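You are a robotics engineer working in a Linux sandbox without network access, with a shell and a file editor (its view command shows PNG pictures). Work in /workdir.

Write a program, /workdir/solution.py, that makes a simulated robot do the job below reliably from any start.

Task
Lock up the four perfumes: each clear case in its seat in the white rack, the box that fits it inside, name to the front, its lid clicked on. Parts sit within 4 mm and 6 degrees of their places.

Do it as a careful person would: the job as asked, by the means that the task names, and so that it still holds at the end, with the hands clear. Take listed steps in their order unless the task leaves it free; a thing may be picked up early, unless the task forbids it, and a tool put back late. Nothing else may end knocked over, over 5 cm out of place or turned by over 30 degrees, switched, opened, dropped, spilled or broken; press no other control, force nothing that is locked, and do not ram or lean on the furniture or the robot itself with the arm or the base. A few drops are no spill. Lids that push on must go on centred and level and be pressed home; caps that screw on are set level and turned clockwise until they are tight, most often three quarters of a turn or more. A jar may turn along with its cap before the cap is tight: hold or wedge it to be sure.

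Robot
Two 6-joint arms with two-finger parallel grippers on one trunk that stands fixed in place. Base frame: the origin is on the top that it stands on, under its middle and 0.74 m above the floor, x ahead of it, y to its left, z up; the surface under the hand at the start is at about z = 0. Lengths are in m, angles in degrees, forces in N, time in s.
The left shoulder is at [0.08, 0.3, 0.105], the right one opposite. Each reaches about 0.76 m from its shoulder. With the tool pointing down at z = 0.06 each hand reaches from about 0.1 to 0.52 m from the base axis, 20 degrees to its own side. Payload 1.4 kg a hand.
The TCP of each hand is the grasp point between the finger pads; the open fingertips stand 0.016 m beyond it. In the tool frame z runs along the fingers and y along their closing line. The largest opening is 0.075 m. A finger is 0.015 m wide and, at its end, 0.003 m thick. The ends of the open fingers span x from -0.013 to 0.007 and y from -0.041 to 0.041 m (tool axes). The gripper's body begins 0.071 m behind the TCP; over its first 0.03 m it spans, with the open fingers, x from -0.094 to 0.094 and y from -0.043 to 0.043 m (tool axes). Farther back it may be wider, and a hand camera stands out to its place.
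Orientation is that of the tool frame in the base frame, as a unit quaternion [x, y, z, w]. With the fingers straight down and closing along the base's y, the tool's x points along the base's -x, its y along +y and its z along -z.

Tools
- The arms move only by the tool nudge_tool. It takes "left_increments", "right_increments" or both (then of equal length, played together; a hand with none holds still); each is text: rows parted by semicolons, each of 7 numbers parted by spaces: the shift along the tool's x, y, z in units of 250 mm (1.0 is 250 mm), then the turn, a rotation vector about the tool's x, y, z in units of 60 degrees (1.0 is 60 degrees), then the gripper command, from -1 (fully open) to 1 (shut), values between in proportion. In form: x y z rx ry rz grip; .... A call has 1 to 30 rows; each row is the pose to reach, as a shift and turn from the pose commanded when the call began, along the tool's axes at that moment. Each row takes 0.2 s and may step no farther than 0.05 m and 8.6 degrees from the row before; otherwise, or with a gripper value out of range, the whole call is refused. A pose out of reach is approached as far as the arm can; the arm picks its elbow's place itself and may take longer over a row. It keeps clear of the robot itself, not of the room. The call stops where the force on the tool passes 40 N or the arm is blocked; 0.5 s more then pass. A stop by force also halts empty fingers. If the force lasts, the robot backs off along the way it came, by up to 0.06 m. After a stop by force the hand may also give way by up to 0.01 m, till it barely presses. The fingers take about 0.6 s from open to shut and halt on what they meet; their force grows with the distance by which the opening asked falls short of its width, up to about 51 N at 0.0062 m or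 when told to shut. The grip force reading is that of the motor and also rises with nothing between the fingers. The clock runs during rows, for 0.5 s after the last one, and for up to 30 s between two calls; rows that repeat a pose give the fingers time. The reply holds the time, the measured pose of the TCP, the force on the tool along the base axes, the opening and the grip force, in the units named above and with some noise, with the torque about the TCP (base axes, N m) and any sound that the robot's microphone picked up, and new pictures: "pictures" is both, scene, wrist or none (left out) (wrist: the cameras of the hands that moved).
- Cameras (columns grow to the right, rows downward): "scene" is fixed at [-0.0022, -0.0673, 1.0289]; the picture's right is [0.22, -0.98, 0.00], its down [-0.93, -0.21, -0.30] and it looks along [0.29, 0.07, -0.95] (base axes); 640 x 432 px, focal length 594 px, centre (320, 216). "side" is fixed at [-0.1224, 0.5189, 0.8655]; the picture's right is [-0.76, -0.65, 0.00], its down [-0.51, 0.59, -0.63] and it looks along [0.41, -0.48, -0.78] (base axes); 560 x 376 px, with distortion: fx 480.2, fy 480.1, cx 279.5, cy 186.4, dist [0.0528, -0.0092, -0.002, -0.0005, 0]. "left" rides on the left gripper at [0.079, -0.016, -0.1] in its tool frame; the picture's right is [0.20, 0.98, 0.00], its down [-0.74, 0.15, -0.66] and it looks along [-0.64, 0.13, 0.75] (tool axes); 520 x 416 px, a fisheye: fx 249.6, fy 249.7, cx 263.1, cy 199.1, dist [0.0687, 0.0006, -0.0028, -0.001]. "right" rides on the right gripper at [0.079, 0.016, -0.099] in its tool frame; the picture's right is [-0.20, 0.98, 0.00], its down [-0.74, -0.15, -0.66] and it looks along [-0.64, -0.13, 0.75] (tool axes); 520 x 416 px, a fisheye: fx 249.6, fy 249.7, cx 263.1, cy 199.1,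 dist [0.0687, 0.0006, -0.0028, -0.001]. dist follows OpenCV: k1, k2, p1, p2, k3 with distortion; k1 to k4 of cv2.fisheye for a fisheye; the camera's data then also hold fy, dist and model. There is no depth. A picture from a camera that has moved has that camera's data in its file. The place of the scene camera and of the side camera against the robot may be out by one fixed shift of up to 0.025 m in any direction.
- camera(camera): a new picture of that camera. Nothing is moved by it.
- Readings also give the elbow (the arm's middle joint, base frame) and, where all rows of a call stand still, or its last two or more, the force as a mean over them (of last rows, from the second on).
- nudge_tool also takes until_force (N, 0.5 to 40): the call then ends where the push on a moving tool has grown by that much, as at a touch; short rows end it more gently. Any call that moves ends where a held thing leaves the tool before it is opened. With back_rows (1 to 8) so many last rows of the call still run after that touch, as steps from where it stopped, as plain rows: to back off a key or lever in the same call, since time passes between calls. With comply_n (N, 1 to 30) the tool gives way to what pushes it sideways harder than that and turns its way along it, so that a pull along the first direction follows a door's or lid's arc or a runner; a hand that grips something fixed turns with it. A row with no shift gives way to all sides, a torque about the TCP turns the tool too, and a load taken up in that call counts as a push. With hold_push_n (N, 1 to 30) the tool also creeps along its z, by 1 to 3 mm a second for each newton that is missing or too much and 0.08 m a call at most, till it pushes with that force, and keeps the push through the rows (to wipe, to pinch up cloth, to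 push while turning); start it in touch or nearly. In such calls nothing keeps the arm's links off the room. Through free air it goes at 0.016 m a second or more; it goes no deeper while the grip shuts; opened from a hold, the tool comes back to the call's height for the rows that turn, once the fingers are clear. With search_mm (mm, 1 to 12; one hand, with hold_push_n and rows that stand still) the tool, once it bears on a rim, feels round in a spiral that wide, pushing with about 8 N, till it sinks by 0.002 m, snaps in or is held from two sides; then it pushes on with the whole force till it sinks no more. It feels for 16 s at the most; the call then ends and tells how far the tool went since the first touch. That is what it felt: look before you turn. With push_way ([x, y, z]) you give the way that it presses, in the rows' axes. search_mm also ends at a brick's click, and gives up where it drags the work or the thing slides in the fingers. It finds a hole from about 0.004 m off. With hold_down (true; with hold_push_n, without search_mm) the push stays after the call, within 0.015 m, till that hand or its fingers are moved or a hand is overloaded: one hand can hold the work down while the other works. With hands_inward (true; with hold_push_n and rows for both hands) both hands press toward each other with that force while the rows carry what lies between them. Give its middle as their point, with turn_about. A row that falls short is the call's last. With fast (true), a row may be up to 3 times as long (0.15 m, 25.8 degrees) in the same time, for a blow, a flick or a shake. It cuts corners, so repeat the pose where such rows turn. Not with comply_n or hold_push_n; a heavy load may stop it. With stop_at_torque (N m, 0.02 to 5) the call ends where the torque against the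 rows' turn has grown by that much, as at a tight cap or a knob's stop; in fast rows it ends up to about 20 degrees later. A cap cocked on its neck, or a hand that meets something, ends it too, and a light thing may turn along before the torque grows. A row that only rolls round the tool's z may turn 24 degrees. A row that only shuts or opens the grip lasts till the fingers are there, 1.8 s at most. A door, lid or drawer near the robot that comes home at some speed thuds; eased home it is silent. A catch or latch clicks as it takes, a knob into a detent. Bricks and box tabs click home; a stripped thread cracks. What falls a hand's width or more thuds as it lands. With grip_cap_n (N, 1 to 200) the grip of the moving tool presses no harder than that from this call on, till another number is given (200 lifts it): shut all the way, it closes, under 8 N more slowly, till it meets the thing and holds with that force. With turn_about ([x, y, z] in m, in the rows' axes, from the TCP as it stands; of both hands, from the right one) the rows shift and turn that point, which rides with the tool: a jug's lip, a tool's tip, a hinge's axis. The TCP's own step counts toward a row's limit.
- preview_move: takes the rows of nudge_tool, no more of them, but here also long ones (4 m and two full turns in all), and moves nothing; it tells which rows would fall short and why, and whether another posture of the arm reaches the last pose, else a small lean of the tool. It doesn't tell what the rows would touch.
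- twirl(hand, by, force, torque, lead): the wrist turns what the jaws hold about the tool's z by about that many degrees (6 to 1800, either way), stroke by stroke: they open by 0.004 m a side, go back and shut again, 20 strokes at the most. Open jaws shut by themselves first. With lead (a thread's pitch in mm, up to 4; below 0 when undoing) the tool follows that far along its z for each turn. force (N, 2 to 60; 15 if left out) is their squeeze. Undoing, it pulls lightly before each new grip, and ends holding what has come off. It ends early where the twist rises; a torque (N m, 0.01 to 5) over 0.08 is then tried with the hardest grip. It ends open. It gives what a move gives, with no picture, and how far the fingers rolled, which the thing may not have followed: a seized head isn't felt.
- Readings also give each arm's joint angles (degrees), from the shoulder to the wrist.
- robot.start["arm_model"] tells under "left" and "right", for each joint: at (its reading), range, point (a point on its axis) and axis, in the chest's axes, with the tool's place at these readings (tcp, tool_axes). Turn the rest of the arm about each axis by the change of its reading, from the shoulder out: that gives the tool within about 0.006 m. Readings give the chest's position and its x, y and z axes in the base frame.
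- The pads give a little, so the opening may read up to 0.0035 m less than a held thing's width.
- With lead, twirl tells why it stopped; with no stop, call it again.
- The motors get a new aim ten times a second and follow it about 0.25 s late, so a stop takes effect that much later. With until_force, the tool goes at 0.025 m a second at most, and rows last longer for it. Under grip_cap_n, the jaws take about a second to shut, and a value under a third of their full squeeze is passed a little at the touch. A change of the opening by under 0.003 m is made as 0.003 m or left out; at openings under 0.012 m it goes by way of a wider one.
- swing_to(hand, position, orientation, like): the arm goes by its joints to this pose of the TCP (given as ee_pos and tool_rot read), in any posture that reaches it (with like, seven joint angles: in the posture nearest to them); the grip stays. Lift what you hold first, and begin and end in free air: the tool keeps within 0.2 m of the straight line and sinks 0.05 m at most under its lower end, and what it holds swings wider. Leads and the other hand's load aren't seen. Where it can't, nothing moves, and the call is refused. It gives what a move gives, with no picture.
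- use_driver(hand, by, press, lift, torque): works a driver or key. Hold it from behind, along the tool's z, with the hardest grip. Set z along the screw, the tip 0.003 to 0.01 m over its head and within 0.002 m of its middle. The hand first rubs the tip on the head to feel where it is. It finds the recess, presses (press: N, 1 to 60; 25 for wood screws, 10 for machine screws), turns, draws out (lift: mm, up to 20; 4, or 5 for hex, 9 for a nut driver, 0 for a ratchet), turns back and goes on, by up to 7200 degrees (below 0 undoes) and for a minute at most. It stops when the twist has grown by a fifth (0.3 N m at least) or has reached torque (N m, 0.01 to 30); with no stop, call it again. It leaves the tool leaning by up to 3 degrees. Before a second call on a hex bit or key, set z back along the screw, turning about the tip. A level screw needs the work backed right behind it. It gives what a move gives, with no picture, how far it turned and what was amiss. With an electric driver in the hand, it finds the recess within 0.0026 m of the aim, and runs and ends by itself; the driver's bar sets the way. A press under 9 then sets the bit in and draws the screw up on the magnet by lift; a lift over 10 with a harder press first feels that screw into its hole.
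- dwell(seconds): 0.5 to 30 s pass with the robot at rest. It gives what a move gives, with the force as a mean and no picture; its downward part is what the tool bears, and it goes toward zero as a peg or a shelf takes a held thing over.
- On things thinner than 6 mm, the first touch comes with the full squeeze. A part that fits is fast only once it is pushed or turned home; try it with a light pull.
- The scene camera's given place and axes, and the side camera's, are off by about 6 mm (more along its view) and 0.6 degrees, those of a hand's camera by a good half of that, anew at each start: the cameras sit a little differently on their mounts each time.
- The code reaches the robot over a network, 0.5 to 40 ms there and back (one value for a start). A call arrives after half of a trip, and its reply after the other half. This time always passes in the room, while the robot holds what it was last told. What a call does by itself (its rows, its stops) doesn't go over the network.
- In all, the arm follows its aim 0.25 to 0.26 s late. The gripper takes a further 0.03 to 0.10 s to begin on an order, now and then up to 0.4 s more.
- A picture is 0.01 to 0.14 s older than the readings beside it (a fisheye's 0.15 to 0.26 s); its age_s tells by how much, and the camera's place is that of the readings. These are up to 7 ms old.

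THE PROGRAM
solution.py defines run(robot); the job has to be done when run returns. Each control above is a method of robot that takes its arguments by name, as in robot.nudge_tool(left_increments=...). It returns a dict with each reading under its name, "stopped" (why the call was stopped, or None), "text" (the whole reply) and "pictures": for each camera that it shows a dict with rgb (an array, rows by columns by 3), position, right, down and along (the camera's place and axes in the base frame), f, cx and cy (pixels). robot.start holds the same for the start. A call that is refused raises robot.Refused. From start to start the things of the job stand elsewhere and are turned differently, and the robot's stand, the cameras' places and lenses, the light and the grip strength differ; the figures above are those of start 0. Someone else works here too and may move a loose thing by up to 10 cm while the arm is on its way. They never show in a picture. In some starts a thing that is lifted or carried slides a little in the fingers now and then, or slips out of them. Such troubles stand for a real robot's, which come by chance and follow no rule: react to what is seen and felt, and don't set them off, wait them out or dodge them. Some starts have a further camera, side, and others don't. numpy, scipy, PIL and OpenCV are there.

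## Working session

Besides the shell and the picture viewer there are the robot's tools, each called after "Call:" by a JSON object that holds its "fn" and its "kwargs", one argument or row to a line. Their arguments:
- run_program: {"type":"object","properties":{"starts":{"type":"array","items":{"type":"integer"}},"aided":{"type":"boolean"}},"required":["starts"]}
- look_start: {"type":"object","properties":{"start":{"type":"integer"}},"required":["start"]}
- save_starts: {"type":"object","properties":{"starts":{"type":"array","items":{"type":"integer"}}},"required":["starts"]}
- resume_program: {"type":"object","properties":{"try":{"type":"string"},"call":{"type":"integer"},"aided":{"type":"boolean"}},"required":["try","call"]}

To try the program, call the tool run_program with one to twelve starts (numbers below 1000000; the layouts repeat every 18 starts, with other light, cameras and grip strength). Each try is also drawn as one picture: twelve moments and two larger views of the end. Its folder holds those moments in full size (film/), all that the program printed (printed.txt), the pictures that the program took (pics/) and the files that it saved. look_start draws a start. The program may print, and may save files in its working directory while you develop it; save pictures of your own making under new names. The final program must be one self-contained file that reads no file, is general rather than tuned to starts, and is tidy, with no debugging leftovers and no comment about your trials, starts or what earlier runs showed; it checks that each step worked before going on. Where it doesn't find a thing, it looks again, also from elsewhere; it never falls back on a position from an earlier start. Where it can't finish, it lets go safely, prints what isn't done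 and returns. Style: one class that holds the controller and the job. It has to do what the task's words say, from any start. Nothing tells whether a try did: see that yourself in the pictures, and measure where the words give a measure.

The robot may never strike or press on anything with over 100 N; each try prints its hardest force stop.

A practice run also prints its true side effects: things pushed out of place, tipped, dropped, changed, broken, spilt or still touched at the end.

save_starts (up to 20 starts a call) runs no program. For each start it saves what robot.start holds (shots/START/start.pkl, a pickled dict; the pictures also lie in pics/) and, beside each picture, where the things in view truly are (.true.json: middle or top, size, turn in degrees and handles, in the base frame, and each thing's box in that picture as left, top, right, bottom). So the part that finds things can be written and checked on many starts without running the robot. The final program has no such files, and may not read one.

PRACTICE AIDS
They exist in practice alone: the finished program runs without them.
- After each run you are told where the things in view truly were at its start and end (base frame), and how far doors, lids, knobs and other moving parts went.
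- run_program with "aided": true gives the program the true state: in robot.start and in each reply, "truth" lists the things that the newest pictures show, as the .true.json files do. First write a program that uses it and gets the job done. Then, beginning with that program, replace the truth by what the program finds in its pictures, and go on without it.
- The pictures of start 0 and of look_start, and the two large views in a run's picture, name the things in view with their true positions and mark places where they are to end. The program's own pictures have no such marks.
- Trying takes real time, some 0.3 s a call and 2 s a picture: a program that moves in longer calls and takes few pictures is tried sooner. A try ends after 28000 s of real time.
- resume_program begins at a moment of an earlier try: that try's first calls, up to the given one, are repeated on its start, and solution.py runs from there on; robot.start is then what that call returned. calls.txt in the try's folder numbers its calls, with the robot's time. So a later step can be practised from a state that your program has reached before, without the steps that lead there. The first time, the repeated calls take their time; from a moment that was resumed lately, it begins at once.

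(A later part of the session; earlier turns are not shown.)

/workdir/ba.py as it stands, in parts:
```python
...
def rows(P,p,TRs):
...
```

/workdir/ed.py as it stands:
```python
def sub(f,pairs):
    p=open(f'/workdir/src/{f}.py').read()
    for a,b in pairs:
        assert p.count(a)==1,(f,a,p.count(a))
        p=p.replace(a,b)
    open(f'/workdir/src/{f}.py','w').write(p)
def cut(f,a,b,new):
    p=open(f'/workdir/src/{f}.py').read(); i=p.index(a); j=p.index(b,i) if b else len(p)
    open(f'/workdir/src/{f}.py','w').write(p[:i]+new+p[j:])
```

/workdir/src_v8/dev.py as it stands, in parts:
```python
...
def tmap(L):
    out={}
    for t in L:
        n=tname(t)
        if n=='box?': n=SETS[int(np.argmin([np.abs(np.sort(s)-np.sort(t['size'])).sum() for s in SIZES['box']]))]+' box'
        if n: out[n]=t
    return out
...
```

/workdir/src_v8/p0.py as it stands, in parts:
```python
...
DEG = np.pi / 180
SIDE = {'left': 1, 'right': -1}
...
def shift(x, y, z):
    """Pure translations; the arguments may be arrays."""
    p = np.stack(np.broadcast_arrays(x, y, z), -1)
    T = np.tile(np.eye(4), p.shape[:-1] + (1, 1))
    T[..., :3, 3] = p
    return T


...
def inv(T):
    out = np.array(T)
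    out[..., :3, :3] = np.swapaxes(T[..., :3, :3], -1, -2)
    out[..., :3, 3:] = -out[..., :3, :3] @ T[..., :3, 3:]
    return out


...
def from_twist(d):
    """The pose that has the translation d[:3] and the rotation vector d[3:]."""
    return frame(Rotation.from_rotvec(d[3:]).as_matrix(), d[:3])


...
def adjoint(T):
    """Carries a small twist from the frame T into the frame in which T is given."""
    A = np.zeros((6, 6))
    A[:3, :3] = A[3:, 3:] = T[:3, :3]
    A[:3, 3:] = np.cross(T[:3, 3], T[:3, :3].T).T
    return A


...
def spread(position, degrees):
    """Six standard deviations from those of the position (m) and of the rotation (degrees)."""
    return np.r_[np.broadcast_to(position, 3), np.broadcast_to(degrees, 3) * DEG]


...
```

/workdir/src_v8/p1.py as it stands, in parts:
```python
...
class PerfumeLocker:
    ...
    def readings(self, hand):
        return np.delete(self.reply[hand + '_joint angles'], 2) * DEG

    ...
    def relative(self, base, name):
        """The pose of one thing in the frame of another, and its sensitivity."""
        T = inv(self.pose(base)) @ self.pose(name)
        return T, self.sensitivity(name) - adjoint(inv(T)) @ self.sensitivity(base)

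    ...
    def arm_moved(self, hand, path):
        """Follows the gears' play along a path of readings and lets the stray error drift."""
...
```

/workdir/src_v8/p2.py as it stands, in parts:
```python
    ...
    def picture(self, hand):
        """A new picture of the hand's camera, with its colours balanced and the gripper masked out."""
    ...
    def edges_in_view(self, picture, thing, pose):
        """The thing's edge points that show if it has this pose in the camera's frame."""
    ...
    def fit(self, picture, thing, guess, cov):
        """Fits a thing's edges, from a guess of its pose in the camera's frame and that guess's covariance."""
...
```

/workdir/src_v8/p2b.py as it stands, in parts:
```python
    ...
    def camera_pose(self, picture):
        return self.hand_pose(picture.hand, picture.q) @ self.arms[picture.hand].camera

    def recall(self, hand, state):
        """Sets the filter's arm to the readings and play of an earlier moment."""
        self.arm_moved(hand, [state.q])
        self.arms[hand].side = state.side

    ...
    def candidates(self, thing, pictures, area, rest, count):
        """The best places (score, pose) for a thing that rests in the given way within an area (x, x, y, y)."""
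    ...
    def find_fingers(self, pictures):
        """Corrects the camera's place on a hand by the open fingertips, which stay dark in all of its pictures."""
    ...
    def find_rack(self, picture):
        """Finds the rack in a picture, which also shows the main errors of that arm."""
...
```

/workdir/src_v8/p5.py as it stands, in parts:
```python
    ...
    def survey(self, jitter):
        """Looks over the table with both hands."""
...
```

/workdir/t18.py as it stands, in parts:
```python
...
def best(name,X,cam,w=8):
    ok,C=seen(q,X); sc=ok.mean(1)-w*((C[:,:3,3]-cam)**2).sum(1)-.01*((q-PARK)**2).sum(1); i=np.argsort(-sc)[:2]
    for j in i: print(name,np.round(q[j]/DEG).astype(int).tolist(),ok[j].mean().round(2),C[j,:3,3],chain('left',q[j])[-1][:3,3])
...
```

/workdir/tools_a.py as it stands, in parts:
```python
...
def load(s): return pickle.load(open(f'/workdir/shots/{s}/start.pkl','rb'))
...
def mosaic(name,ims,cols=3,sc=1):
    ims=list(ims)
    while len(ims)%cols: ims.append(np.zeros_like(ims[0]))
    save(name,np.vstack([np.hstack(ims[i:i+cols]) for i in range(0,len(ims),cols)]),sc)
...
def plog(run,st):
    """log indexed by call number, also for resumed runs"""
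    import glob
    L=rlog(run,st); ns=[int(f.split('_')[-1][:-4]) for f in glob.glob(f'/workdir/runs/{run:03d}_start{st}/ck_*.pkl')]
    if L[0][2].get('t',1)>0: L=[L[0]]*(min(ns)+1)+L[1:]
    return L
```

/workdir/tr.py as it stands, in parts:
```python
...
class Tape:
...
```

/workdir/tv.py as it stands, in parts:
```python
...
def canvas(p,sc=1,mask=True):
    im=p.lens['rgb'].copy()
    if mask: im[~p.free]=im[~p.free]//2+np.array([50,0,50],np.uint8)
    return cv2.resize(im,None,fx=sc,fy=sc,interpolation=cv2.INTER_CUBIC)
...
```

View /workdir/runs/042_start530/film.png

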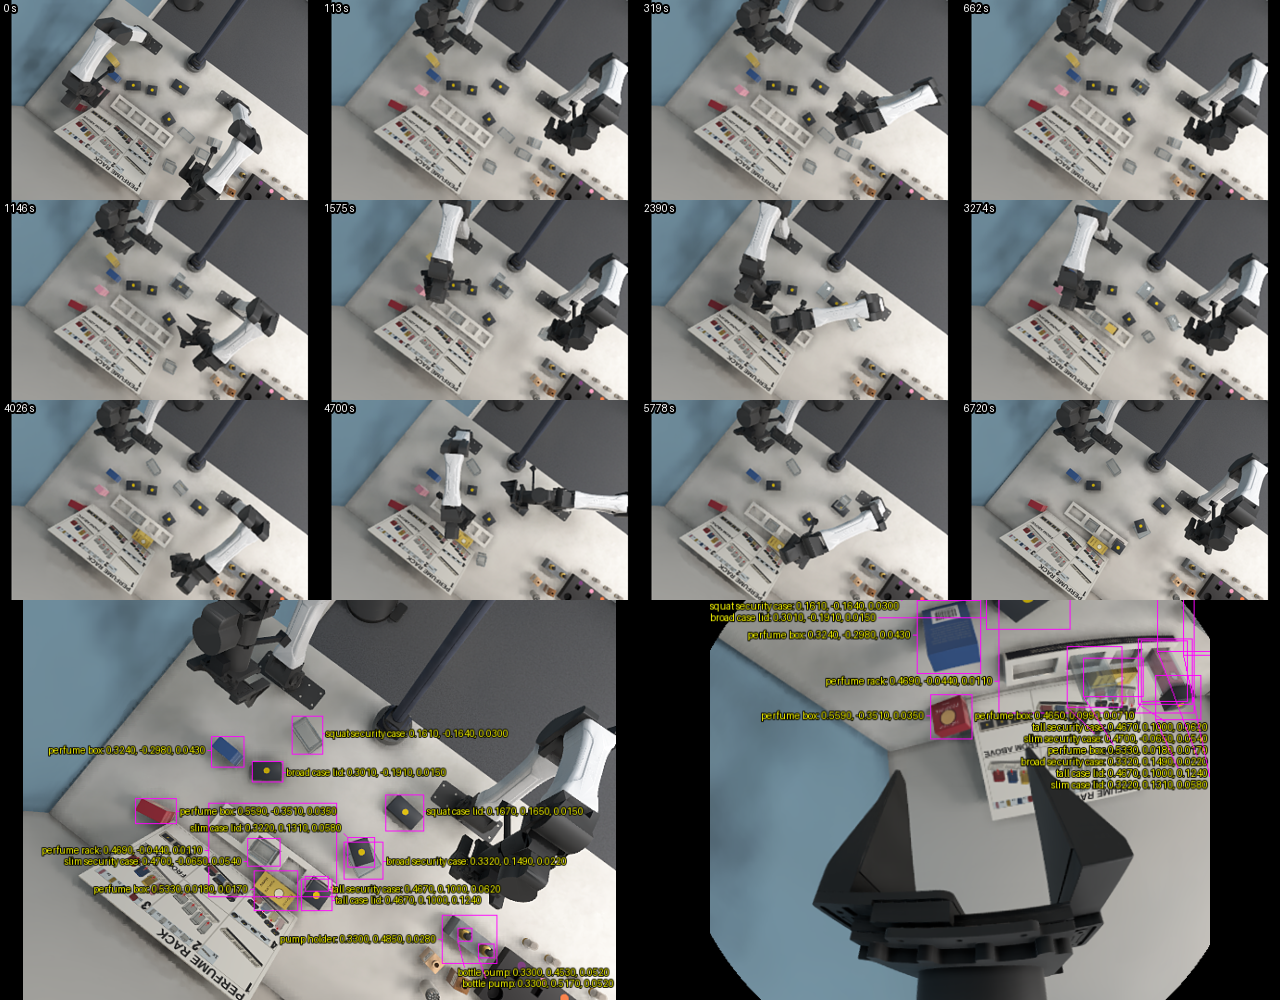

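```bash
cd /workdir && cat tr.py | head -60; cat src/p2.py | sed -n 1,256p
```

```text
# replay from a checkpoint with the logged replies: R=replay(run,st,ck) -> P whose robot plays the log
from ts import *
class Tape:
    Refused=KeyError
    def __init__(s,L,i): s.L,s.i,s.start=L,i,load(0)
    def __getattr__(s,name):
        def call(**kw):
            s.i+=1; n,k,r=s.L[s.i]
            if n!=name or n=='camera' and k!=kw or n=='nudge_tool' and set(k)!=set(kw): raise EOFError((s.i,n,name))
            return r
        return call
def replay(run,st,n):
    pics,d,T=pickle.load(open(f'/workdir/runs/{run:03d}_start{st}/ck_{n}.pkl','rb'))
    P=PerfumeLocker(Tape(plog(run,st),n))
    for k,t in d['things'].items():
        t.outline=P.things[k].outline
        if not hasattr(t,'quarter'): t.quarter=P.things[k].quarter if len(t.sides)==len(P.things[k].sides) else None
    P.__dict__.update(d); return P
def lostpics(run,st,n,name,count=3):
    """state after the first views of a search, with their pictures"""
    P=replay(run,st,n); L=P.robot.L; pics=[]; i=n
    while len(pics)<count:
        i+=1; nm,k,r=L[i]
        if nm=='camera': P.robot.i=i-1; pics.append(P.picture(k['camera'])); P.track(pics[-1]); pics[-1].truth=tmap(r.get('truth',[]))
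        elif 'text' in r:
            P.reply=r
            for h in SIDE: P.arm_moved(h,[P.readings(h)])
    return P,pics
if __name__=='__main__':
    run,st,n=map(int,sys.argv[1:4]); name=sys.argv[4].replace('_',' '); P,pics=lostpics(run,st,n,name); t=P.things[name]
    x,y=np.clip(P.pose(name)[:2,3],(.15,-.45),(.55,.45)); r=.15; t0=time.time()
    ok=P.find_lost(t,pics,(max(x-r,.03),min(x+r,.7),max(y-r,-.62),min(y+r,.62))); print(ok,'%.1fs'%(time.time()-t0),(P.pose(name)@[0,0,t.size[2]/2,1])[:3]*1000,P.pose(name)[2,2],np.arctan2(*P.pose(name)[1::-1,0])/DEG,[(p.truth[name]['centre'],p.truth[name]['yaw']) for p in pics if name in p.truth][:1])
    ims=[]
    for p in pics:
        P.recall(p.hand,p); f=P.measure(p,t,P.slack(t)); R=60; sc=4
        c=P.project(p,(inv(P.camera_pose(p))@P.pose(name)@[0,0,t.size[2]*.5,1])[:3]); raw=canvas(p,sc,False); im=canvas(p,sc,True)
        if f: drawfit(im,f,sc)
        x=int(np.clip(c[0]-R,0,520-2*R))*sc; y=int(np.clip(c[1]-R,0,416-2*R))*sc
        ims+=[i[y:y+2*R*sc,x:x+2*R*sc] for i in (raw,im)]
    mosaic('m0',ims[::2]+ims[1::2],3)

    # ------------------------------------------------------------------ pictures and edges

    @staticmethod
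    def outline(kind, size):
        """Points on a thing's edges.

        An edge is a CORNER between the faces with the normals a and b, or else a STEP or a LINE
        on the face with the normal a, with b across it, toward the side that is less like the thing.
        """
        (w, d, h), (x, y, z), edges = size, np.eye(3), []

        def rectangle(middle, u, v, style, normal, sign=1):
            for p, q in ((u, v), (-u, v), (v, u), (-v, u)):
                edges.append((middle + p - q, middle + p + q, style, normal, sign * unit(p)))

        if kind == 'rack':
            rectangle(h * z, w / 2 * x, d / 2 * y, STEP, z)
            rectangle(-d / 2 * y + (h / 2 + 0.0008) * z, STRIP[0] / 2 * x, STRIP[1] / 2 * z, STEP, -y, -1)
            del edges[3]
            for seat, case in zip(SEATS, SIZES['case']):
                for style, out, up in ((CORNER, SEAT_ROOM + CHAMFER, h), (STEP, SEAT_ROOM, h - CHAMFER)):
                    rectangle(seat * x + up * z, (case[0] / 2 + out) * x, (case[1] / 2 + out) * y, style, z, -1)
                    edges[-4:] = [(*e[:3], z, unit(z + e[4])) if style == CORNER else (*e[:3], unit(z + e[4]), unit(e[4] - z))
                                  for e in edges[-4:]]
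        elif kind == 'leaflet':
            up = h / 2 * (np.sin(LEAFLET_LEAN) * y + np.cos(LEAFLET_LEAN) * z)
            rectangle(up, w / 2 * x, up, STEP, unit(np.cross(x, up)))
        else:
            if kind == 'case':
                for height in (RINGS[0], h - RINGS[1]):
                    rectangle(height * z, (w / 2 - RING_INSET) * x, (d / 2 - RING_INSET) * y, LINE, 0 * z)
            else:
                rectangle(0 * z, w / 2 * x, d / 2 * y, CORNER, -z)
            rectangle(h * z, w / 2 * x, d / 2 * y, CORNER, z)
            edges += [(a * w / 2 * x + b * d / 2 * y, a * w / 2 * x + b * d / 2 * y + h * z, CORNER, a * x, b * y)
                      for a in (-1, 1) for b in (-1, 1)]
        rows = []
        for k, (start, end, style, a, b) in enumerate(edges):
            length = np.linalg.norm(end - start)
            count = max(3, int(length / {'rack': 0.006, 'leaflet': 0.012, 'case': 0.004}.get(kind, 0.003)))
            rows += [(start + (end - start) * s / length, unit(end - start), style, a, b, k)
                     for s in np.linspace(0.003, length - 0.003, count)]
        if kind == 'lid':
            for k, angle in enumerate(np.arange(12) * 30 * DEG):
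                out = np.array([np.cos(angle), np.sin(angle), 0])
                rows.append((h * z + DOT * out, np.cross(z, out), STEP, z, -out, len(edges) + k // 3))
        return SimpleNamespace(**dict(zip(('points', 'along', 'style', 'a', 'b', 'edge'), map(np.array, zip(*rows)))))

    @staticmethod
    def project(picture, points):
        """Pixels of points in the camera's frame."""
        lens = picture.lens
        radius = np.hypot(points[..., 0], points[..., 1]) + 1e-9
        angle = np.minimum(np.arctan2(radius, points[..., 2]), 1.5)
        k, square = [float(v) for v in lens['dist']], angle * angle
        scale = angle * (1 + square * (k[0] + square * (k[1] + square * (k[2] + square * k[3])))) / radius
        return np.stack([lens['f'] * points[..., 0] * scale + lens['cx'], lens['fy'] * points[..., 1] * scale + lens['cy']], -1)

    @staticmethod
    def lookup(image, pixels):
        """The nearest pixels' values; outside the picture, those of its border."""
        return image[np.clip(pixels[..., 1] + 0.5, 0, image.shape[0] - 1).astype(np.int32),
                     np.clip(pixels[..., 0] + 0.5, 0, image.shape[1] - 1).astype(np.int32)]

    def picture(self, hand):
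        """A new picture of the hand's camera, with its colours balanced and the gripper masked out."""
        arm, data = self.arms[hand], self.robot.camera(camera=hand)['pictures'][hand]
        if arm.camera is None:
            axes = Rotation.from_matrix(np.array([data['right'], data['down'], data['along']]).T)
            arm.camera = inv(chain(hand, arm.q)[-1]) @ frame(axes.as_matrix(), data['position'])
        rgb = data['rgb'].astype(np.float32)
        picture = SimpleNamespace(hand=hand, lens=data, q=arm.q, side=arm.side, cues={}, used=set())
        logs = np.log(rgb[::3, ::3] + 10)
        level = np.percentile(logs[..., 1], 90)
        chroma = (logs - logs[..., 1:2])[logs[..., 1] > level - 0.4]
        arm.white = np.median(chroma, 0) if arm.white is None else arm.white
        for _ in range(4):
            near = np.linalg.norm(chroma - arm.white, axis=1)
            arm.white = np.median(chroma[near <= max(0.07, np.percentile(near, 5))], 0)
        picture.rgb = ((rgb + 10) / np.exp(level + arm.white)).astype(np.float32)
        picture.free = self.free_pixels(picture)
        return picture

    def free_pixels(self, picture):
        """Where the picture shows neither a gripper nor the lens's rim."""
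        lens, camera = picture.lens, inv(self.camera_pose(picture))
        rows, columns = np.indices(picture.rgb.shape[:2])
        grippers = {hand: np.zeros(rows.shape, np.uint8) for hand in SIDE}
        for hand in SIDE:
            points = self.hand_points(self.reply[hand + '_grip_width'])
            fingers = points[points[:, 3] == 0, :3]
            for part in (fingers[fingers[:, 1] > 0], fingers[fingers[:, 1] < 0],
                         box_points((0.09, 0.1, 0.06), (3, 9, 5)) + [-0.045, 0, -0.13]):
                part = apply(camera @ self.pose(hand), part)
                if part[:, 2].min() > 0:
                    cv2.fillConvexPoly(grippers[hand], cv2.convexHull(self.project(picture, part).astype(np.int32)), 1)
        own, dark = grippers[picture.hand], cv2.blur(picture.rgb.max(2), (3, 3)) < 0.55
        hidden = (cv2.dilate(own, np.ones((21, 21))) > 0) & dark | (cv2.erode(own, np.ones((15, 15))) > 0)
        hidden |= (cv2.erode(grippers[OTHER[picture.hand]], np.ones((3, 3))) > 0) & dark
        hidden |= np.hypot(columns - lens['cx'], rows - lens['cy']) > 288
        hidden[[0, -1]] = hidden[:, [0, -1]] = True
        return cv2.dilate(hidden.astype(np.uint8), np.ones((7, 7))) == 0

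    @staticmethod
    def cue(picture, thing):
        """How much each pixel looks like the thing: about 1 on it and 0 on the table."""
        key = (thing.kind, thing.index if thing.kind == 'box' else None)
        if key not in picture.cues:
            red, green, blue = cv2.split(np.log(cv2.GaussianBlur(picture.rgb, (0, 0), 0.6)))
            if thing.kind == 'case':
                cue = np.clip(((green + blue) / 2 - red) / 0.1, -2, 4) * np.clip((green + 1.5) / 0.5, 0, 1)
            elif thing.kind in ('rack', 'leaflet'):
                cue = 1 + green / 0.3
            elif thing.kind == 'lid':
                cue = np.clip((-np.maximum(np.maximum(red, green), blue) - 0.3) / 0.6, -0.3, 1.3)
            else:
                hue, least, most = BOX_COLOURS[thing.index]
                strength = np.hypot(red - green, blue - green)
                off = np.angle(np.exp(1j * (np.arctan2(blue - green, red - green) - hue * DEG)))
                cue = np.exp(-(off / (30 * DEG)) ** 4) * np.clip(strength / least, 0, 1) * np.clip(4 - 3 * strength / most, 0, 1)
            picture.cues[key] = cue.astype(np.float32)
        return picture.cues[key]

    def unhidden(self, eye, points, thing):
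        """Which points of a thing no other thing hides from the eye (all in the table's frame). Cases blur a box."""
        free, blurred = np.ones(points.shape[:-1], bool), thing is not None and thing.kind == 'box'
        for other in self.things.values():
            if other.found and other is not thing and (other.kind != 'case' or blurred):
                pose, size = self.block(other)
                T = inv(pose @ shift(0, 0, size[2] / 2))
                start = apply(T, eye[None])[0]
                way, half = apply(T, points) - start + 1e-12, size / 2 + 0.001
                a, b = (-half - start) / way, (half - start) / way
                enter, leave = np.minimum(a, b).max(-1), np.maximum(a, b).min(-1)
                free &= ~((enter < leave) & (enter < 1) & (leave > 0))
        return free

    def edges_in_view(self, picture, thing, pose):
        """The thing's edge points that show if it has this pose in the camera's frame."""
        model, camera = thing.outline, self.pose(picture.hand) @ self.arms[picture.hand].camera
        points = apply(pose, model.points)
        pixels = self.project(picture, points)
        sight = unit(inv(pose)[:3, 3] - model.points)
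        face_a, face_b = (sight * model.a).sum(1), (sight * model.b).sum(1)
        slope = np.stack([self.project(picture, points + 1e-5 * axis) - pixels for axis in pose[:3, :3].T], -1) / 1e-5
        along = np.einsum('nij,nj->ni', slope, model.along)
        normal = unit(along[:, ::-1] * [1, -1])
        gradient = np.einsum('ni,nij->nj', normal, slope)
        corner, solid = model.style == CORNER, thing.kind in ('box', 'lid')
        wide_a, wide_b = ((face > 0) & (np.abs(((self.project(picture, apply(pose, model.points - across * thing.size)) - pixels)
                                                * normal).sum(1)) > 4 * solid)
                          for face, across in ((face_a, model.b), (face_b, model.a)))
        inner = corner & wide_a & wide_b & solid
        shown = np.where(corner, (wide_a != wide_b) | inner, (face_a > 0.2 * (np.abs(model.a).max(1) > 0.8)) | ~model.a.any(1))
        shown &= self.lookup(picture.free, pixels) & self.unhidden(camera[:3, 3], apply(camera, points), thing)
        if thing.kind == 'case':
            shown &= corner | (model.points[:, 2] > RINGS[1]) | (np.abs(face_b + 0.29) > 0.21)  # a wall seen aslant dims the lower ring
        shown &= np.linalg.norm(along, axis=1) > 0.25 * np.linalg.norm(slope, axis=(1, 2)) / np.sqrt(2)
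        outward = np.where((gradient * (model.b + model.a * corner[:, None])).sum(1) < 0, -1, 1)[:, None]
        blur, radius = ROUNDING.get(thing.kind, (0, 0))
        cut = (corner & ~inner) * (blur + radius * (np.abs(gradient) * np.abs(model.a + model.b)).sum(1))
        pixels = pixels - cut[:, None] * normal * outward
        return SimpleNamespace(
            pixels=pixels[shown], normal=(normal * outward)[shown], inner=inner[shown],
            J=(np.c_[gradient, np.cross(model.points, gradient)] * outward)[shown],
            line=model.style[shown] == LINE, edge=model.edge[shown])

    def edge_strength(self, picture, thing, edges, reach):
        """How well an edge fits at each half pixel across each edge point; 1 is a clear edge."""
        offsets = np.arange(-2 * reach - 5, 2 * reach + 6) / 2
        grid = edges.pixels[:, None] + offsets[:, None] * edges.normal[:, None]
        along, image = edges.normal[:, None, ::-1] * [1, -1], np.dstack([self.cue(picture, thing), picture.rgb])
        profile = np.mean([cv2.remap(image, (grid + s * along).astype(np.float32), None, cv2.INTER_CUBIC,
                                     borderMode=cv2.BORDER_REPLICATE) for s in (-2, -1, 0, 1, 2)], 0)
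        cue, rgb, middle = profile[..., 0], profile[..., 1:], profile[:, 5:-5, 0]
        fall = cue[:, 3:-7] - cue[:, 7:-3]
        if thing.kind == 'case':
            ridge = middle - (cue[:, :-10] + cue[:, 10:]) / 2
            light = np.log(np.maximum(rgb[..., 1], 0.02))
            flanks = np.maximum(light[:, :-10], light[:, 10:])
            ridge = np.maximum(ridge, 2 * (light[:, 5:-5] - flanks) * (flanks < -0.7))
            ridge = np.maximum(ridge, 1.3 * (np.minimum(light[:, :-10], light[:, 10:]) - light[:, 5:-5]) * (middle > 0.15))
            step = np.clip(fall / 0.2, -1, 2) * 0.6 + np.clip((light[:, 7:-3] - light[:, 3:-7]) / 0.08, -0.5, 2) * 0.5
            strength = np.where(edges.line[:, None], ridge / 0.3, step)
        else:
            change = np.linalg.norm(rgb[:, 3:-7] - rgb[:, 7:-3], axis=2) / (0.1 + rgb.mean((1, 2)))[:, None] / 0.15
            strength = change * np.where(edges.inner[:, None], 0.7, np.where(fall > -0.02, 1, 0.3 * (thing.kind == 'box')))
        return np.maximum(strength, 0) * self.lookup(picture.free, grid[:, 5:-5])

    def search_step(self, strength, J, mean, cov):
        """The twist, drawn from the given spread, that lays the most edge points on edges."""
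        weight, table = np.linalg.inv(cov), np.minimum(strength, 1.3).astype(np.float32) ** 0.7
        table -= 0.7 * cv2.blur(table, (25, 1))
        centre, scatter, rows = np.zeros(6), cov, np.arange(len(J))
        for _ in range(9):
            width = np.sqrt(np.einsum('ij,jk,ik', J, scatter, J) / len(J))
            smooth = cv2.GaussianBlur(cv2.dilate(table, np.ones((1, 2 * int(0.4 * width) + 1))), (0, 1), max(0.5, 0.3 * width))
            tries = centre + self.random.standard_normal((700, 6)) @ np.linalg.cholesky(scatter + 1e-14 * np.eye(6)).T
            columns = np.clip(2 * tries @ J.T + table.shape[1] / 2, 0, table.shape[1] - 1).astype(int)
            score = 100 * smooth[rows, columns].mean(1) - 0.7 * (((tries - mean) @ weight) * (tries - mean)).sum(1)
            best = tries[np.argsort(-score)[:35]]
            centre, scatter = best.mean(0), 0.9 * np.cov(best.T) + 0.2 * scatter
        return best[:5].mean(0)

    def fit(self, picture, thing, guess, cov):
        """Fits a thing's edges, from a guess of its pose in the camera's frame and that guess's covariance."""
        pose, limit = guess, 40
        for stage in range(6):
            edges = self.edges_in_view(picture, thing, pose)
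            if (~edges.inner).sum() < 12:
                return None
            J, back = edges.J, to_twist(inv(pose) @ guess)
            reach = int(np.clip(3 * np.sqrt(np.einsum('ij,jk,ik', J, cov, J) / len(J)), 3, limit))
            strength = self.edge_strength(picture, thing, edges, reach)
            if reach > 3:
                near = np.linalg.inv(np.linalg.inv(cov) + J.T @ J / len(J) / limit ** 2 * 4)
                pose = pose @ from_twist(self.search_step(strength, J, back, near if stage else cov))
                limit = max(3, reach // 3)
                continue
            offsets, rows = np.arange(-6, 7) / 2, np.arange(len(J))
            k = np.clip((strength * np.exp(-offsets ** 2 / 10)).argmax(1), 1, 11)
            k = np.clip(k + np.argmax([strength[rows, k + i] for i in (-1, 0, 1)], 0) - 1, 1, 11)
            before, peak, after = (strength[rows, k + i] for i in (-1, 0, 1))
            found = offsets[k] + 0.5 * np.clip(0.5 * (before - after) / np.minimum(before - 2 * peak + after, -1e-6), -1, 1)
            clear, step = np.clip(peak, 0, 1) ** 2 * (peak > 0.3), np.zeros(6)
            for _ in range(6):
                share = clear / (1 + ((found - J @ step) / 0.7) ** 2) ** 2
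                weight = share / (0.35 ** 2 + np.bincount(edges.edge, share)[edges.edge] * 0.25 ** 2)
                information = J.T @ (J * weight[:, None])
                step = np.linalg.solve(information + np.linalg.inv(cov), J.T @ (weight * found) + np.linalg.solve(cov, back))
            pose, limit = pose @ from_twist(step), 3
            if stage > 0 and np.abs(J @ step).mean() < 0.15 or stage == 5:
                break
        error = found - J @ step
        matched = ((np.abs(error) < 1) & (peak > 0.4))[~edges.inner]
        return SimpleNamespace(pose=pose, information=information, pull=J.T @ (weight * error),
                               quality=matched.mean(), count=len(matched))

    def measure(self, picture, thing, slack, drop=0):
        """Fits a thing near where it is expected, or a drop below; slack is how far it may have moved unseen."""
        hand, mount = picture.hand, self.arms[picture.hand].camera
        pose, J = self.relative(hand, thing.name)
        cov = J @ self.cov @ J.T + slack @ slack.T + np.diag(spread(0.0005, 0.3) ** 2)
        return self.fit(picture, thing, inv(mount) @ shift(*-drop * self.pose(hand)[2, :3]) @ pose, cov)

    def evidence(self, picture, thing, fit):
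        """A fit as measurements for the filter."""
        pose, J = self.relative(picture.hand, thing.name)
        scale = spread(0.001, 1)
        values, vectors = np.linalg.eigh(fit.information * np.outer(scale, scale))
        values, vectors = values[values > 1e-3], vectors[:, values > 1e-3]
        offset = to_twist(inv(pose) @ self.arms[picture.hand].camera @ fit.pose) / scale
        residual = vectors.T @ offset + vectors.T @ (fit.pull * scale) / values
        weight = 1 / np.sqrt(1 / values + 0.1 ** 2)
        return weight[:, None] * (vectors.T / scale) @ J, weight * residual
```

```bash
cd /workdir && cat ts.py | head -40; grep -l "read_survey\|find_rack" t*.py; cat t76.py | head -50
```

```text
from tv import *
import copy
np.set_printoptions(precision=1,suppress=True,linewidth=200)
MM=spread(.001,1)
def states(run,st):
    out={}
    with open(f'/workdir/runs/{run:03d}_start{st}/states.pkl','rb') as f:
        while True:
            try: s=pickle.load(f); out[s[0]]=s[1:]
            except EOFError: break
    return out
_C={}
def at(run,st,k):
    if (run,st) not in _C: _C[run,st]=(plog(run,st),states(run,st))
    L,S=_C[run,st]; n,d,slack=S[k]; R=Replay(L); R.i=n
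    R.start=load(0); P=PerfumeLocker(R); fresh=P.things; P.__dict__.update(copy.deepcopy(d))
    for nm,t in P.things.items():
        t.outline=fresh[nm].outline
        if not hasattr(t,"quarter"): t.quarter=fresh[nm].quarter if len(t.sides)==len(fresh[nm].sides) else None
    for a in P.arms.values(): a.adrift=False
    P.reply=[r for nm,kw,r in L[:n] if nm=='nudge_tool'][-1]; h=L[n][1]['camera']; q=P.arms[h].q; side=P.arms[h].side
    p=P.picture(h); p.q=q; p.side=side; P.arms[h].q=q; P.arms[h].side=side; p.truth=tmap(L[n][2].get('truth',[]))
    return P,p,slack
if __name__=='__main__':
    run,st=int(sys.argv[1]),int(sys.argv[2]); ims=[]; sc=2 if len(sys.argv)<=7 else 1
    for k in map(int,sys.argv[3:]):
        P,p,slack=at(run,st,k); fits=P.track(p,slack); im=canvas(p,sc,False)
        for n,f in fits.items():
            if f is not None: drawfit(im,f,sc)
        cv2.putText(im,str(k),(5,20),0,.7,(255,255,0),2); ims.append(im)
    mosaic('m0',ims,min(len(ims),2 if sc==2 else 4))
t23.py
t24.py
t25.py
t28.py
td.py
from t75 import *
part=int(sys.argv[1]); out=[]
ds=[d for d in sorted(glob.glob('/workdir/runs/0[123]*_start*')) if glob.glob(d+'/ck_*.pkl') and os.path.exists(d+'/log.pkl')]
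for d in ds[part::2]:
    run,st=map(int,re.findall(r'(\d+)_start(\d+)',d)[0])
    try: P,pics,true=sload(run,st)
    except Exception as e: continue
    if true is None or len(pics)<12: continue
    out.append((run,st,P.pose('rack'),true,[(np.log(cv2.GaussianBlur(p.rgb[...,1],(0,0),.6)).astype(np.float16),np.packbits(p.free),P.camera_pose(p),{k:v for k,v in p.lens.items() if k!='rgb'}) for p in pics]))
pickle.dump(out,open(f'/tmp/leaf{part}.pkl','wb')); print(len(out))
```

```bash
cd /workdir && cat tv.py | head -60; cat t75.py | head -30
```

```text
from tp import *
class Replay:
    def __init__(s,L):
        s.start=L[0][2]; s.L=L; s.i=0
    def camera(s,camera): return s.L[s.i][2]
def survey(run,st):
    L=rlog(run,st); R=Replay(L); P=PerfumeLocker(R); pics=[]; TR=tmap(L[0][2].get('truth',[]))
    for i,(n,k,r) in enumerate(L):
        R.i=i
        if 'refused' in r or len(pics)>=16: continue
        if n=='nudge_tool':
            P.reply=r
            for h in SIDE: P.arm_moved(h,[P.readings(h)])
        if n=='camera':
            pics.append(P.picture(k['camera'])); pics[-1].truth=tmap(r.get('truth',[]))
            for kk,t in pics[-1].truth.items(): TR.setdefault(kk,t)
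    return P,pics,TR
def recall(P,p): P.arm_moved(p.hand,[p.q]); P.arms[p.hand].side=p.side
def canvas(p,sc=1,mask=True):
    im=p.lens['rgb'].copy()
    if mask: im[~p.free]=im[~p.free]//2+np.array([50,0,50],np.uint8)
    return cv2.resize(im,None,fx=sc,fy=sc,interpolation=cv2.INTER_CUBIC)
def drawfit(im,f,sc=1,name=''):
    for u,e,pk in zip(f.edges.pixels,f.error,f.peak):
        cv2.circle(im,tuple(np.round(((u+.5)*sc-.5)*16).astype(int)),12,(0,255,0) if abs(e)<1 and pk>.4 else (255,0,0),-1,cv2.LINE_AA,4)
    cv2.putText(im,'%s%.2f'%(name,f.quality),tuple((f.edges.pixels.mean(0)*sc).astype(int)),0,.4,(0,0,255),1,cv2.LINE_AA)
if __name__=='__main__':
    P,pics,TR=survey(6,int(sys.argv[1]))
    for k,t in TR.items(): P.reset(k,None,tpose(t),spread([.0004,.0004,.0001],[.05,.05,.3]))
    ims=[]
    for i in [4,2,3,5,1,0,10,8,9,11,7,6,12,13,14,15]:
        p=pics[i]; recall(P,p); im=canvas(p); t0=time.time(); out=''
        for kind in ('rack','lid','box','case','leaflet'):
            for t in P.things.values():
                if t.kind==kind and t.found:
                    f=P.measure(p,t,np.zeros(6))
                    if f is None: continue
                    drawfit(im,f); out+=' %s:%.2f/%d'%(t.name[:2]+t.kind[0],f.quality,f.count)
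                    if f.quality>.6 and f.count>25 and kind!='leaflet': P.absorb(p,t,f)
        print(i,'%.2fs'%(time.time()-t0),out); ims.append(im)
    mosaic('m0',ims[:8],4); mosaic('m1',ims[8:],4)
    for h in SIDE: print(h,P.mean[h,'zero']/DEG,to_twist(P.mean[h,'base'])/spread(.001,1),to_twist(P.mean[h,'mount'])/spread(.001,1))
from tr import *
import glob,re,os
def sload(run,st):
    d=f'/workdir/runs/{run:03d}_start{st}'
    n=min(int(re.findall(r'ck_(\d+)',f)[0]) for f in glob.glob(d+'/ck_*.pkl'))
    P=replay(run,st,n); L=P.robot.L; pics=[]; lf=rk=None
    for nm,k,r in L:
        for t in (r.get('truth',[]) if isinstance(r,dict) else []):
            if 'leaflet' in t['name']: lf=lf or t
            elif t['name']=='perfume rack': rk=rk or t
        if lf and rk: break
    for i,(nm,k,r) in enumerate(L[:n+1]):
        if nm=='camera' and len(pics)<12: P.robot.i=i-1; pics.append(P.picture(k['camera']))
        elif nm=='nudge_tool' and 'text' in r:
            P.reply=r
            for h in SIDE: P.arms[h].q=P.readings(h)
    pics=[pics[o+k] for o in (0,6) for k in (4,2,3,5,1,0)]
    true=None
    if lf: true=shift(*(P.pose('rack')[:2,3]+np.subtract(lf['centre'],rk['centre'])[:2]),0)@turn(2,lf['yaw']*DEG)
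    return P,pics,true
if __name__=='__main__':
    P,pics,true=sload(int(sys.argv[1]),int(sys.argv[2])); ims=[]; t=P.things['leaflet']
    for p in pics:
        im=canvas(p,1,True)
        for pose,c in ((true,(0,200,0)),):
            for u in P.project(p,apply(inv(P.camera_pose(p))@pose,t.outline.points)): cv2.circle(im,tuple(np.round(u).astype(int)),1,c,-1)
        ims.append(im)
        print([round(float(P.contrast(t,T[None],[p],.004)[0]),2) for T in (true,P.pose('leaflet'))])
    mosaic('m0',ims,4)
```

```bash
cd /workdir && head -20 tp.py | cut -c1-220; cat > t83.py <<'EOF'
# replay the survey from the log; show every rack candidate
from tr import *
def pictures_of(run,st):
    L=plog(run,st); T=Tape(L,0); T.start=L[0][2]; P=PerfumeLocker(T); box=[]
    P.read_survey=lambda p: box.append(p)
    P.survey(0); del P.read_survey
    TR={}
    for nm,k,r in L[:T.i+1]:
        for n,t in tmap(r.get('truth',[])).items(): TR.setdefault(n,t)
    return P,box[0],TR
if __name__=='__main__':
    P,pics,TR=pictures_of(int(sys.argv[1]),int(sys.argv[2])); print(TR['rack']); rack=P.things['rack']; ims=[]
    for p in pics:
        P.recall(p.hand,p); _,J=P.relative(p.hand,None); out=[]; best=None
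        for sc,pose in P.candidates(rack,[p],(0.25,0.5,-0.18,0.19),np.eye(4),4):
            cam=adjoint(inv(pose))@J; cov=0.2*cam@P.cov@cam.T+np.diag(spread(0.004,1.5)**2)
            f=P.fit(p,rack,inv(P.camera_pose(p))@pose,cov)
            if f is None: continue
            s=P.camera_pose(p)@f.pose; out.append('%.2f (%.0f %.0f %.0f) %.2f/%d'%(sc,*s[:3,3]*1000,f.quality,f.count))
            if best is None or f.quality>best.quality: best=f
        print(p.hand,' | '.join(out)); im=canvas(p,1,True)
        if best is not None:
            for u in P.edges_in_view(p,rack,best.pose).pixels: cv2.circle(im,tuple(np.round(u).astype(int)),1,(255,0,0),-1)
        ims.append(im)
    mosaic('m0',ims[:6],3)
EOF
export OMP_NUM_THREADS=1 OPENBLAS_NUM_THREADS=1; time python3 t83.py 42 530
```

```text
import sys,time
exec(''.join(open(f'/workdir/src/{p}.py').read() for p in ('p0','p1','p2','p2b','p3','p4','p5','dev')))
from tools_a import *
np.set_printoptions(precision=3,suppress=True,linewidth=200)
def tname0(k):
    if k=='perfume rack': return 'rack'
    if k=='perfume rack leaflet': return 'leaflet'
    if k.startswith('box') and k[3:].isdigit(): return SETS[(int(k[3:])-36)//12]+' box'
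    if k.endswith('security case'): return k.split()[0]+' case'
    if k.endswith('case lid'): return k.split()[0]+' lid'
def layout(s):
    T={}
    for x in [x for x in list(range(22))+[23,36,39,54]+list(range(1000,1012)) if x%18==s%18]: T.update(truth(x))
    return {tname0(k):shift(t['centre'][0],t['centre'][1],0)@turn(2,t['yaw']*DEG) for k,t in T.items() if tname0(k)}
def make(s):
    P=PerfumeLocker(SimpleNamespace(start=load(s),Refused=KeyError)); L=layout(s)
    L.setdefault('leaflet',shift(L['rack'][0,3]+.2,L['rack'][1,3]+.03,0)@turn(2,-np.pi/2))
    for k,T in L.items(): P.adopt(P.things[k],T); P.things[k].marks[0]+=5
    for h in SIDE:
        P.arms[h].q=PARK.copy(); d=P.reply['pictures'][h]
{'name': 'perfume rack', 'centre': [0.423, -0.042, 0.011], 'size': [0.36, 0.08, 0.022], 'yaw': -90.0, 'tilt': 0, 'foot_top_z': [0.0, 0.022]}
left 0.30 (442 48 26) 0.70/276 | 0.28 (439 -8 26) 0.72/294 | 0.28 (438 -79 25) 0.82/278 | 0.27 (435 -140 27) 0.84/243
left 0.30 (452 -109 29) 0.66/343 | 0.29 (444 -83 33) 0.72/344 | 0.28 (441 -119 36) 0.74/344 | 0.27 (439 -81 35) 0.71/345
left 0.19 (411 151 -7) 0.29/183 | 0.18 (403 106 -2) 0.32/145 | 0.16 (351 48 2) 0.25/83 | 0.12 (388 24 -1) 0.31/71
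left 0.18 (445 -26 9) 0.63/35 | 0.16 (426 -25 10) 0.62/34 | 0.15 (384 -14 5) 0.36/39 | 0.15 (314 -17 8) 0.21/72
left 0.28 (373 63 0) 0.50/131 | 0.27 (372 3 5) 0.55/110 | 0.24 (375 91 -7) 0.39/137 | 0.22 (436 13 14) 0.61/212
left 0.25 (452 -86 21) 0.75/274 | 0.25 (456 -7 22) 0.67/326 | 0.24 (419 -112 41) 0.85/208 | 0.18 (374 42 1) 0.26/258
right 0.57 (427 -41 1) 0.98/279 | 0.42 (427 -41 1) 0.98/279 | 0.41 (425 -106 8) 0.63/280 | 0.39 (430 -79 -1) 0.68/287
right 0.61 (433 -38 8) 0.97/348 | 0.51 (435 3 5) 0.66/349 | 0.47 (439 -68 5) 0.68/348 | 0.46 (450 -90 -1) 0.66/348
right 0.50 (423 -47 -1) 0.99/97 | 0.38 (419 -47 4) 0.97/98 | 0.36 (423 -90 1) 0.53/136 | 0.32 (424 -120 1) 0.49/160
right 0.44 (417 -44 -10) 1.00/123 | 0.34 (416 -44 -8) 1.00/122 | 0.34 (418 -108 -8) 0.53/176 | 0.33 (418 -44 -12) 1.00/123
right 0.39 (422 -49 -3) 1.00/167 | 0.29 (419 45 -1) 0.68/165 | 0.29 (424 -130 -5) 0.58/180 | 0.26 (358 -42 3) 0.62/92
right 0.54 (421 -51 -7) 0.99/344 | 0.50 (421 -51 -7) 0.99/344 | 0.46 (416 3 -5) 0.73/305 | 0.43 (410 39 -3) 0.71/273
real	0m10.299s
user	0m9.349s
sys	0m0.781s
```

View /workdir/v/m0.png

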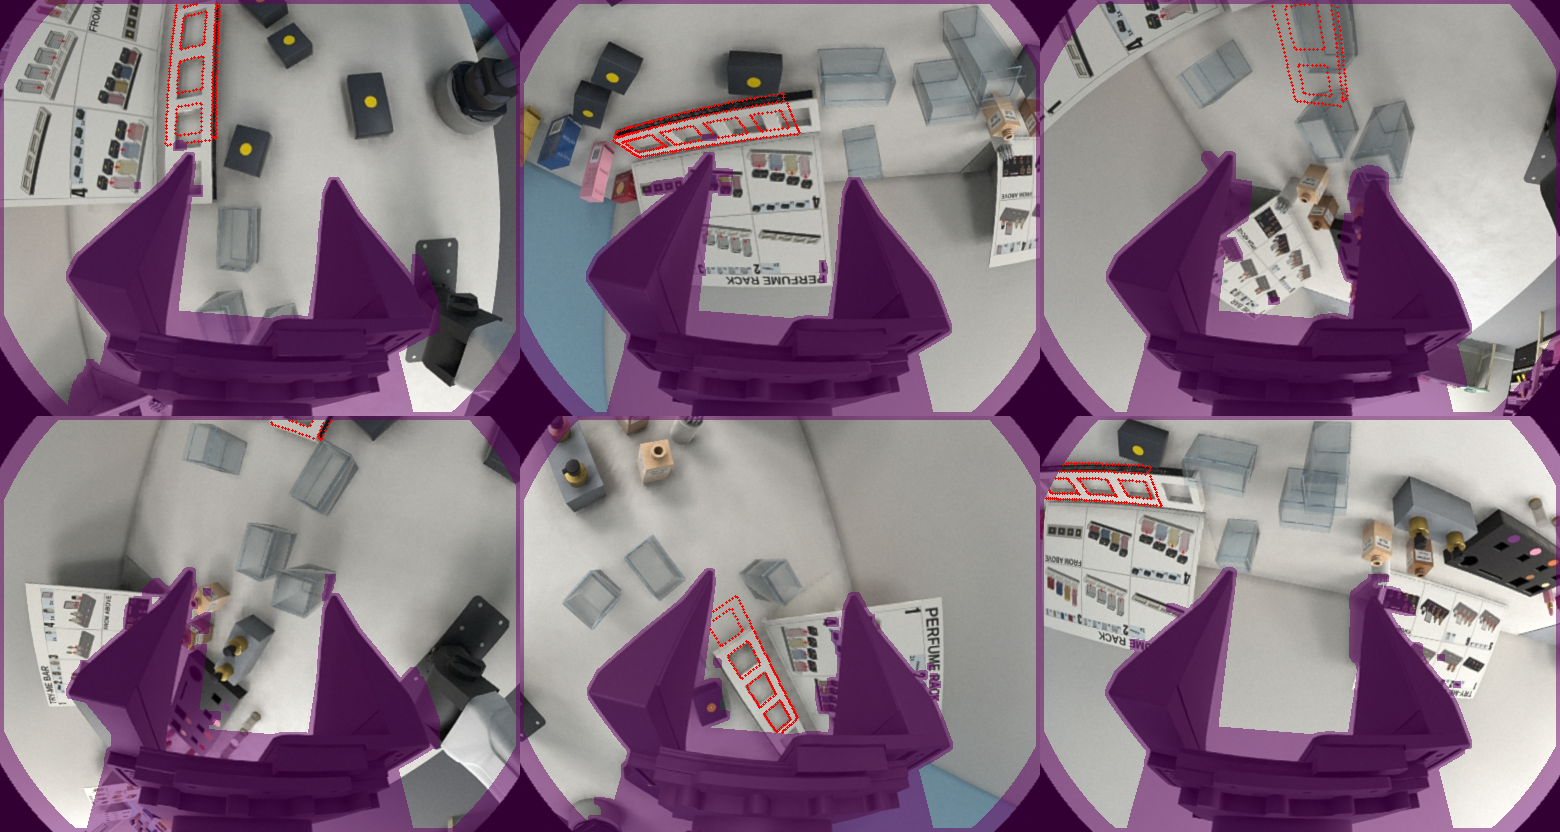

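```bash
cd /workdir && cp -r src src_v8b && df -h /tmp /workdir | tail -2 && cat > t84.py <<'EOF'
# cache the survey part of every log
import glob,re,os,pickle
os.makedirs('/workdir/surv',exist_ok=True); n=0
for d in sorted(glob.glob('/workdir/runs/0*_start*')):
    run,st=map(int,re.findall(r'(\d+)_start(\d+)',d)[0]); out=f'/workdir/surv/{st}.pkl'
    if run<13 or not os.path.exists(d+'/log.pkl'): continue
    L=[]
    with open(d+'/log.pkl','rb') as f:
        try:
            while sum(e[0]=='camera' for e in L)<12 or L[-1][0]=='camera': L.append(pickle.load(f))
        except EOFError: continue
    if L[0][2].get('t',1)>0: continue
    L[0][2].pop('pictures',None)
    pickle.dump(L,open(out,'wb')); n+=1
print(n,len(glob.glob('/workdir/surv/*')))
EOF
python3 t84.py; cat > t85.py <<'EOF'
from tr import *
import glob,re
def starts(): return sorted(int(re.findall(r'(\d+)\.pkl',f)[0]) for f in glob.glob('/workdir/surv/*.pkl'))
def pictures_of(st):
    L=pickle.load(open(f'/workdir/surv/{st}.pkl','rb')); T=Tape(L,0); T.start=L[0][2]; P=PerfumeLocker(T); pics=[]; TR={}
    for i,(nm,k,r) in enumerate(L):
        for n,t in tmap(r.get('truth',[])).items(): TR.setdefault(n,t)
        if nm=='camera': T.i=i-1; pics.append(P.picture(k['camera']))
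        elif nm=='nudge_tool':
            P.reply=r; h='left' if 'left_increments' in k else 'right'; P.arm_moved(h,[P.readings(h)])
    P.find_fingers(pics[:6]); P.find_fingers(pics[6:])
    return P,[pics[o+k] for o in (0,6) for k in (4,2,3,5,1,0)],TR
if __name__=='__main__':
  out={}
  for st in starts()[int(sys.argv[1])::2]:
    P,pics,TR=pictures_of(st); rack=P.things['rack']; rows=[]
    for i,p in enumerate(pics):
        P.recall(p.hand,p); _,J=P.relative(p.hand,None)
        for sc,pose in P.candidates(rack,[p],(0.25,0.5,-0.18,0.19),np.eye(4),4):
            cam=adjoint(inv(pose))@J; cov=0.2*cam@P.cov@cam.T+np.diag(spread(0.004,1.5)**2)
            f=P.fit(p,rack,inv(P.camera_pose(p))@pose,cov)
            if f is not None: rows.append((i,sc,*(P.camera_pose(p)@f.pose)[:3,3]*1000,f.quality,f.count))
    out[st]=(np.array(rows),TR.get('rack'))
  pickle.dump(out,open(f'/tmp/rk{sys.argv[1]}.pkl','wb'))
EOF
export OMP_NUM_THREADS=1 OPENBLAS_NUM_THREADS=1; (timeout 570 python3 t85.py 0 & timeout 570 python3 t85.py 1; wait); ls -la /tmp/rk*.pkl
```

```text
/dev/vda        252G   24G   58G  30% /
/dev/vda        252G   24G   58G  30% /
134 128
ls: cannot access '/tmp/rk*.pkl': No such file or directory
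```

```bash
cd /workdir && python3 - <<'EOF'
from ed import sub
sub('p2b',[('''        """Finds the rack in a picture, which also shows the main errors of that arm."""
        rack, fits = self.things['rack'], []
        _, J = self.relative(picture.hand, None)
        for _, pose in self.candidates(rack, [picture], (0.25, 0.5, -0.18, 0.19), np.eye(4), 4):
            camera = adjoint(inv(pose)) @ J
            cov = 0.2 * camera @ self.cov @ camera.T + np.diag(spread(0.004, 1.5) ** 2)
            fits.append(self.fit(picture, rack, inv(self.camera_pose(picture)) @ pose, cov))
        fit = max(filter(None, fits), key=lambda f: f.quality, default=None)
        if fit is None or fit.count < 180 or fit.quality < 0.8:
            return False
        if not rack.found:
            seen = self.camera_pose(picture) @ fit.pose
''','''        """Finds the rack in a picture, which also shows the main errors of that arm.

        These errors make it seem too high or too low. As its seats look alike, each good fit is also tried farther along.
        """
        rack, camera, (_, J) = self.things['rack'], self.camera_pose(picture), self.relative(picture.hand, None)

        def best(poses, doubt):
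            errors = adjoint(inv(poses[0])) @ J
            cov = 0.2 * errors @ self.cov @ errors.T + np.diag(spread([doubt, 0.004, 0.004], 1.5) ** 2)
            fits = [self.fit(picture, rack, inv(camera) @ pose, cov) for pose in poses]
            return max((f for f in fits if f and f.count >= 180), key=lambda f: f.quality, default=None)

        options = [option for height in (-0.025, 0, 0.025)
                   for option in self.candidates(rack, [picture], (0.25, 0.5, -0.18, 0.19), shift(0, 0, height), 3)]
        fit = best([pose for _, pose in sorted(options, key=lambda o: -o[0])[:6]], 0.004)
        fit = fit and best(camera @ fit.pose @ shift(np.linspace(-0.1, 0.1, 9), 0, 0), 0.008)
        if fit is None or fit.quality < 0.9:
            return False
        if not rack.found:
            seen = camera @ fit.pose
''')])
EOF
cat > t86.py <<'EOF'
# all rack fits of the new finder, with extra calibration errors
from t85 import *
part,extra=int(sys.argv[1]),float(sys.argv[2]); S=[int(a) for a in sys.argv[3:]] or starts()[part::2]
for st in S:
    P,pics,TR=pictures_of(st); rng=np.random.default_rng(st); t0=time.time()
    for h in SIDE:
        P.mean[h,'zero']=extra*rng.normal(0,1.5*DEG,6); P.mean[h,'base']=from_twist(extra*rng.normal(0,spread(.008,.5)))
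    fit=P.fit; log=[]
    P.fit=lambda *a:(lambda f:(log.append(f),f)[1])(fit(*a))
    P.correct=lambda *a:None
    for h in SIDE:
        out=[]
        for i,p in enumerate([p for p in pics if p.hand==h]):
            P.recall(h,p); log.clear(); ok=P.find_rack(p); fs=[f for f in log if f and f.count>=180]
            if not fs: out.append('-'); continue
            b=max([f for f in log[6:] if f and f.count>=180] or fs,key=lambda f:f.quality); al=max([f.quality for f in fs if np.linalg.norm(f.pose[:3,3]-b.pose[:3,3])>.03],default=0)
            first=max([f.quality for f in log[:6] if f and f.count>=180],default=0)
            s=(P.camera_pose(p)@b.pose)[:3,3]*1000-np.array(TR['rack']['centre'] if 'rack' in TR else [0,0,0])*[1000,1000,0]
            out.append('%.2f/%d first %.2f alias %.2f (%.0f %.0f %.0f)'%(b.quality,b.count,first,al,*s))
            if ok: break
        print(st,h,'OK' if ok else 'NONE',len(out),' | '.join(out),flush=True)
EOF
export OMP_NUM_THREADS=1 OPENBLAS_NUM_THREADS=1; time python3 t86.py 0 0 530 531 412; (python3 t86.py 0 0 > /tmp/r0.txt 2>&1 &  python3 t86.py 1 1 > /tmp/r1.txt 2>&1 &) ; sleep 420; wc -l /tmp/r?.txt
```

```text
530 left OK 1 1.00/295 first 1.00 alias 0.84 (16 -4 26)
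530 right OK 1 0.98/279 first 0.98 alias 0.66 (4 1 1)
531 left OK 1 1.00/324 first 0.99 alias 0.80 (6 1 4)
531 right OK 1 1.00/225 first 1.00 alias 0.71 (-4 -1 -3)
412 left OK 1 0.99/270 first 0.99 alias 0.82 (5 -3 17)
412 right OK 1 1.00/337 first 1.00 alias 0.74 (-12 -8 -10)
  128 /tmp/r0.txt
  128 /tmp/r1.txt
  256 total
real	0m15.907s
user	0m15.632s
sys	0m0.177s
```

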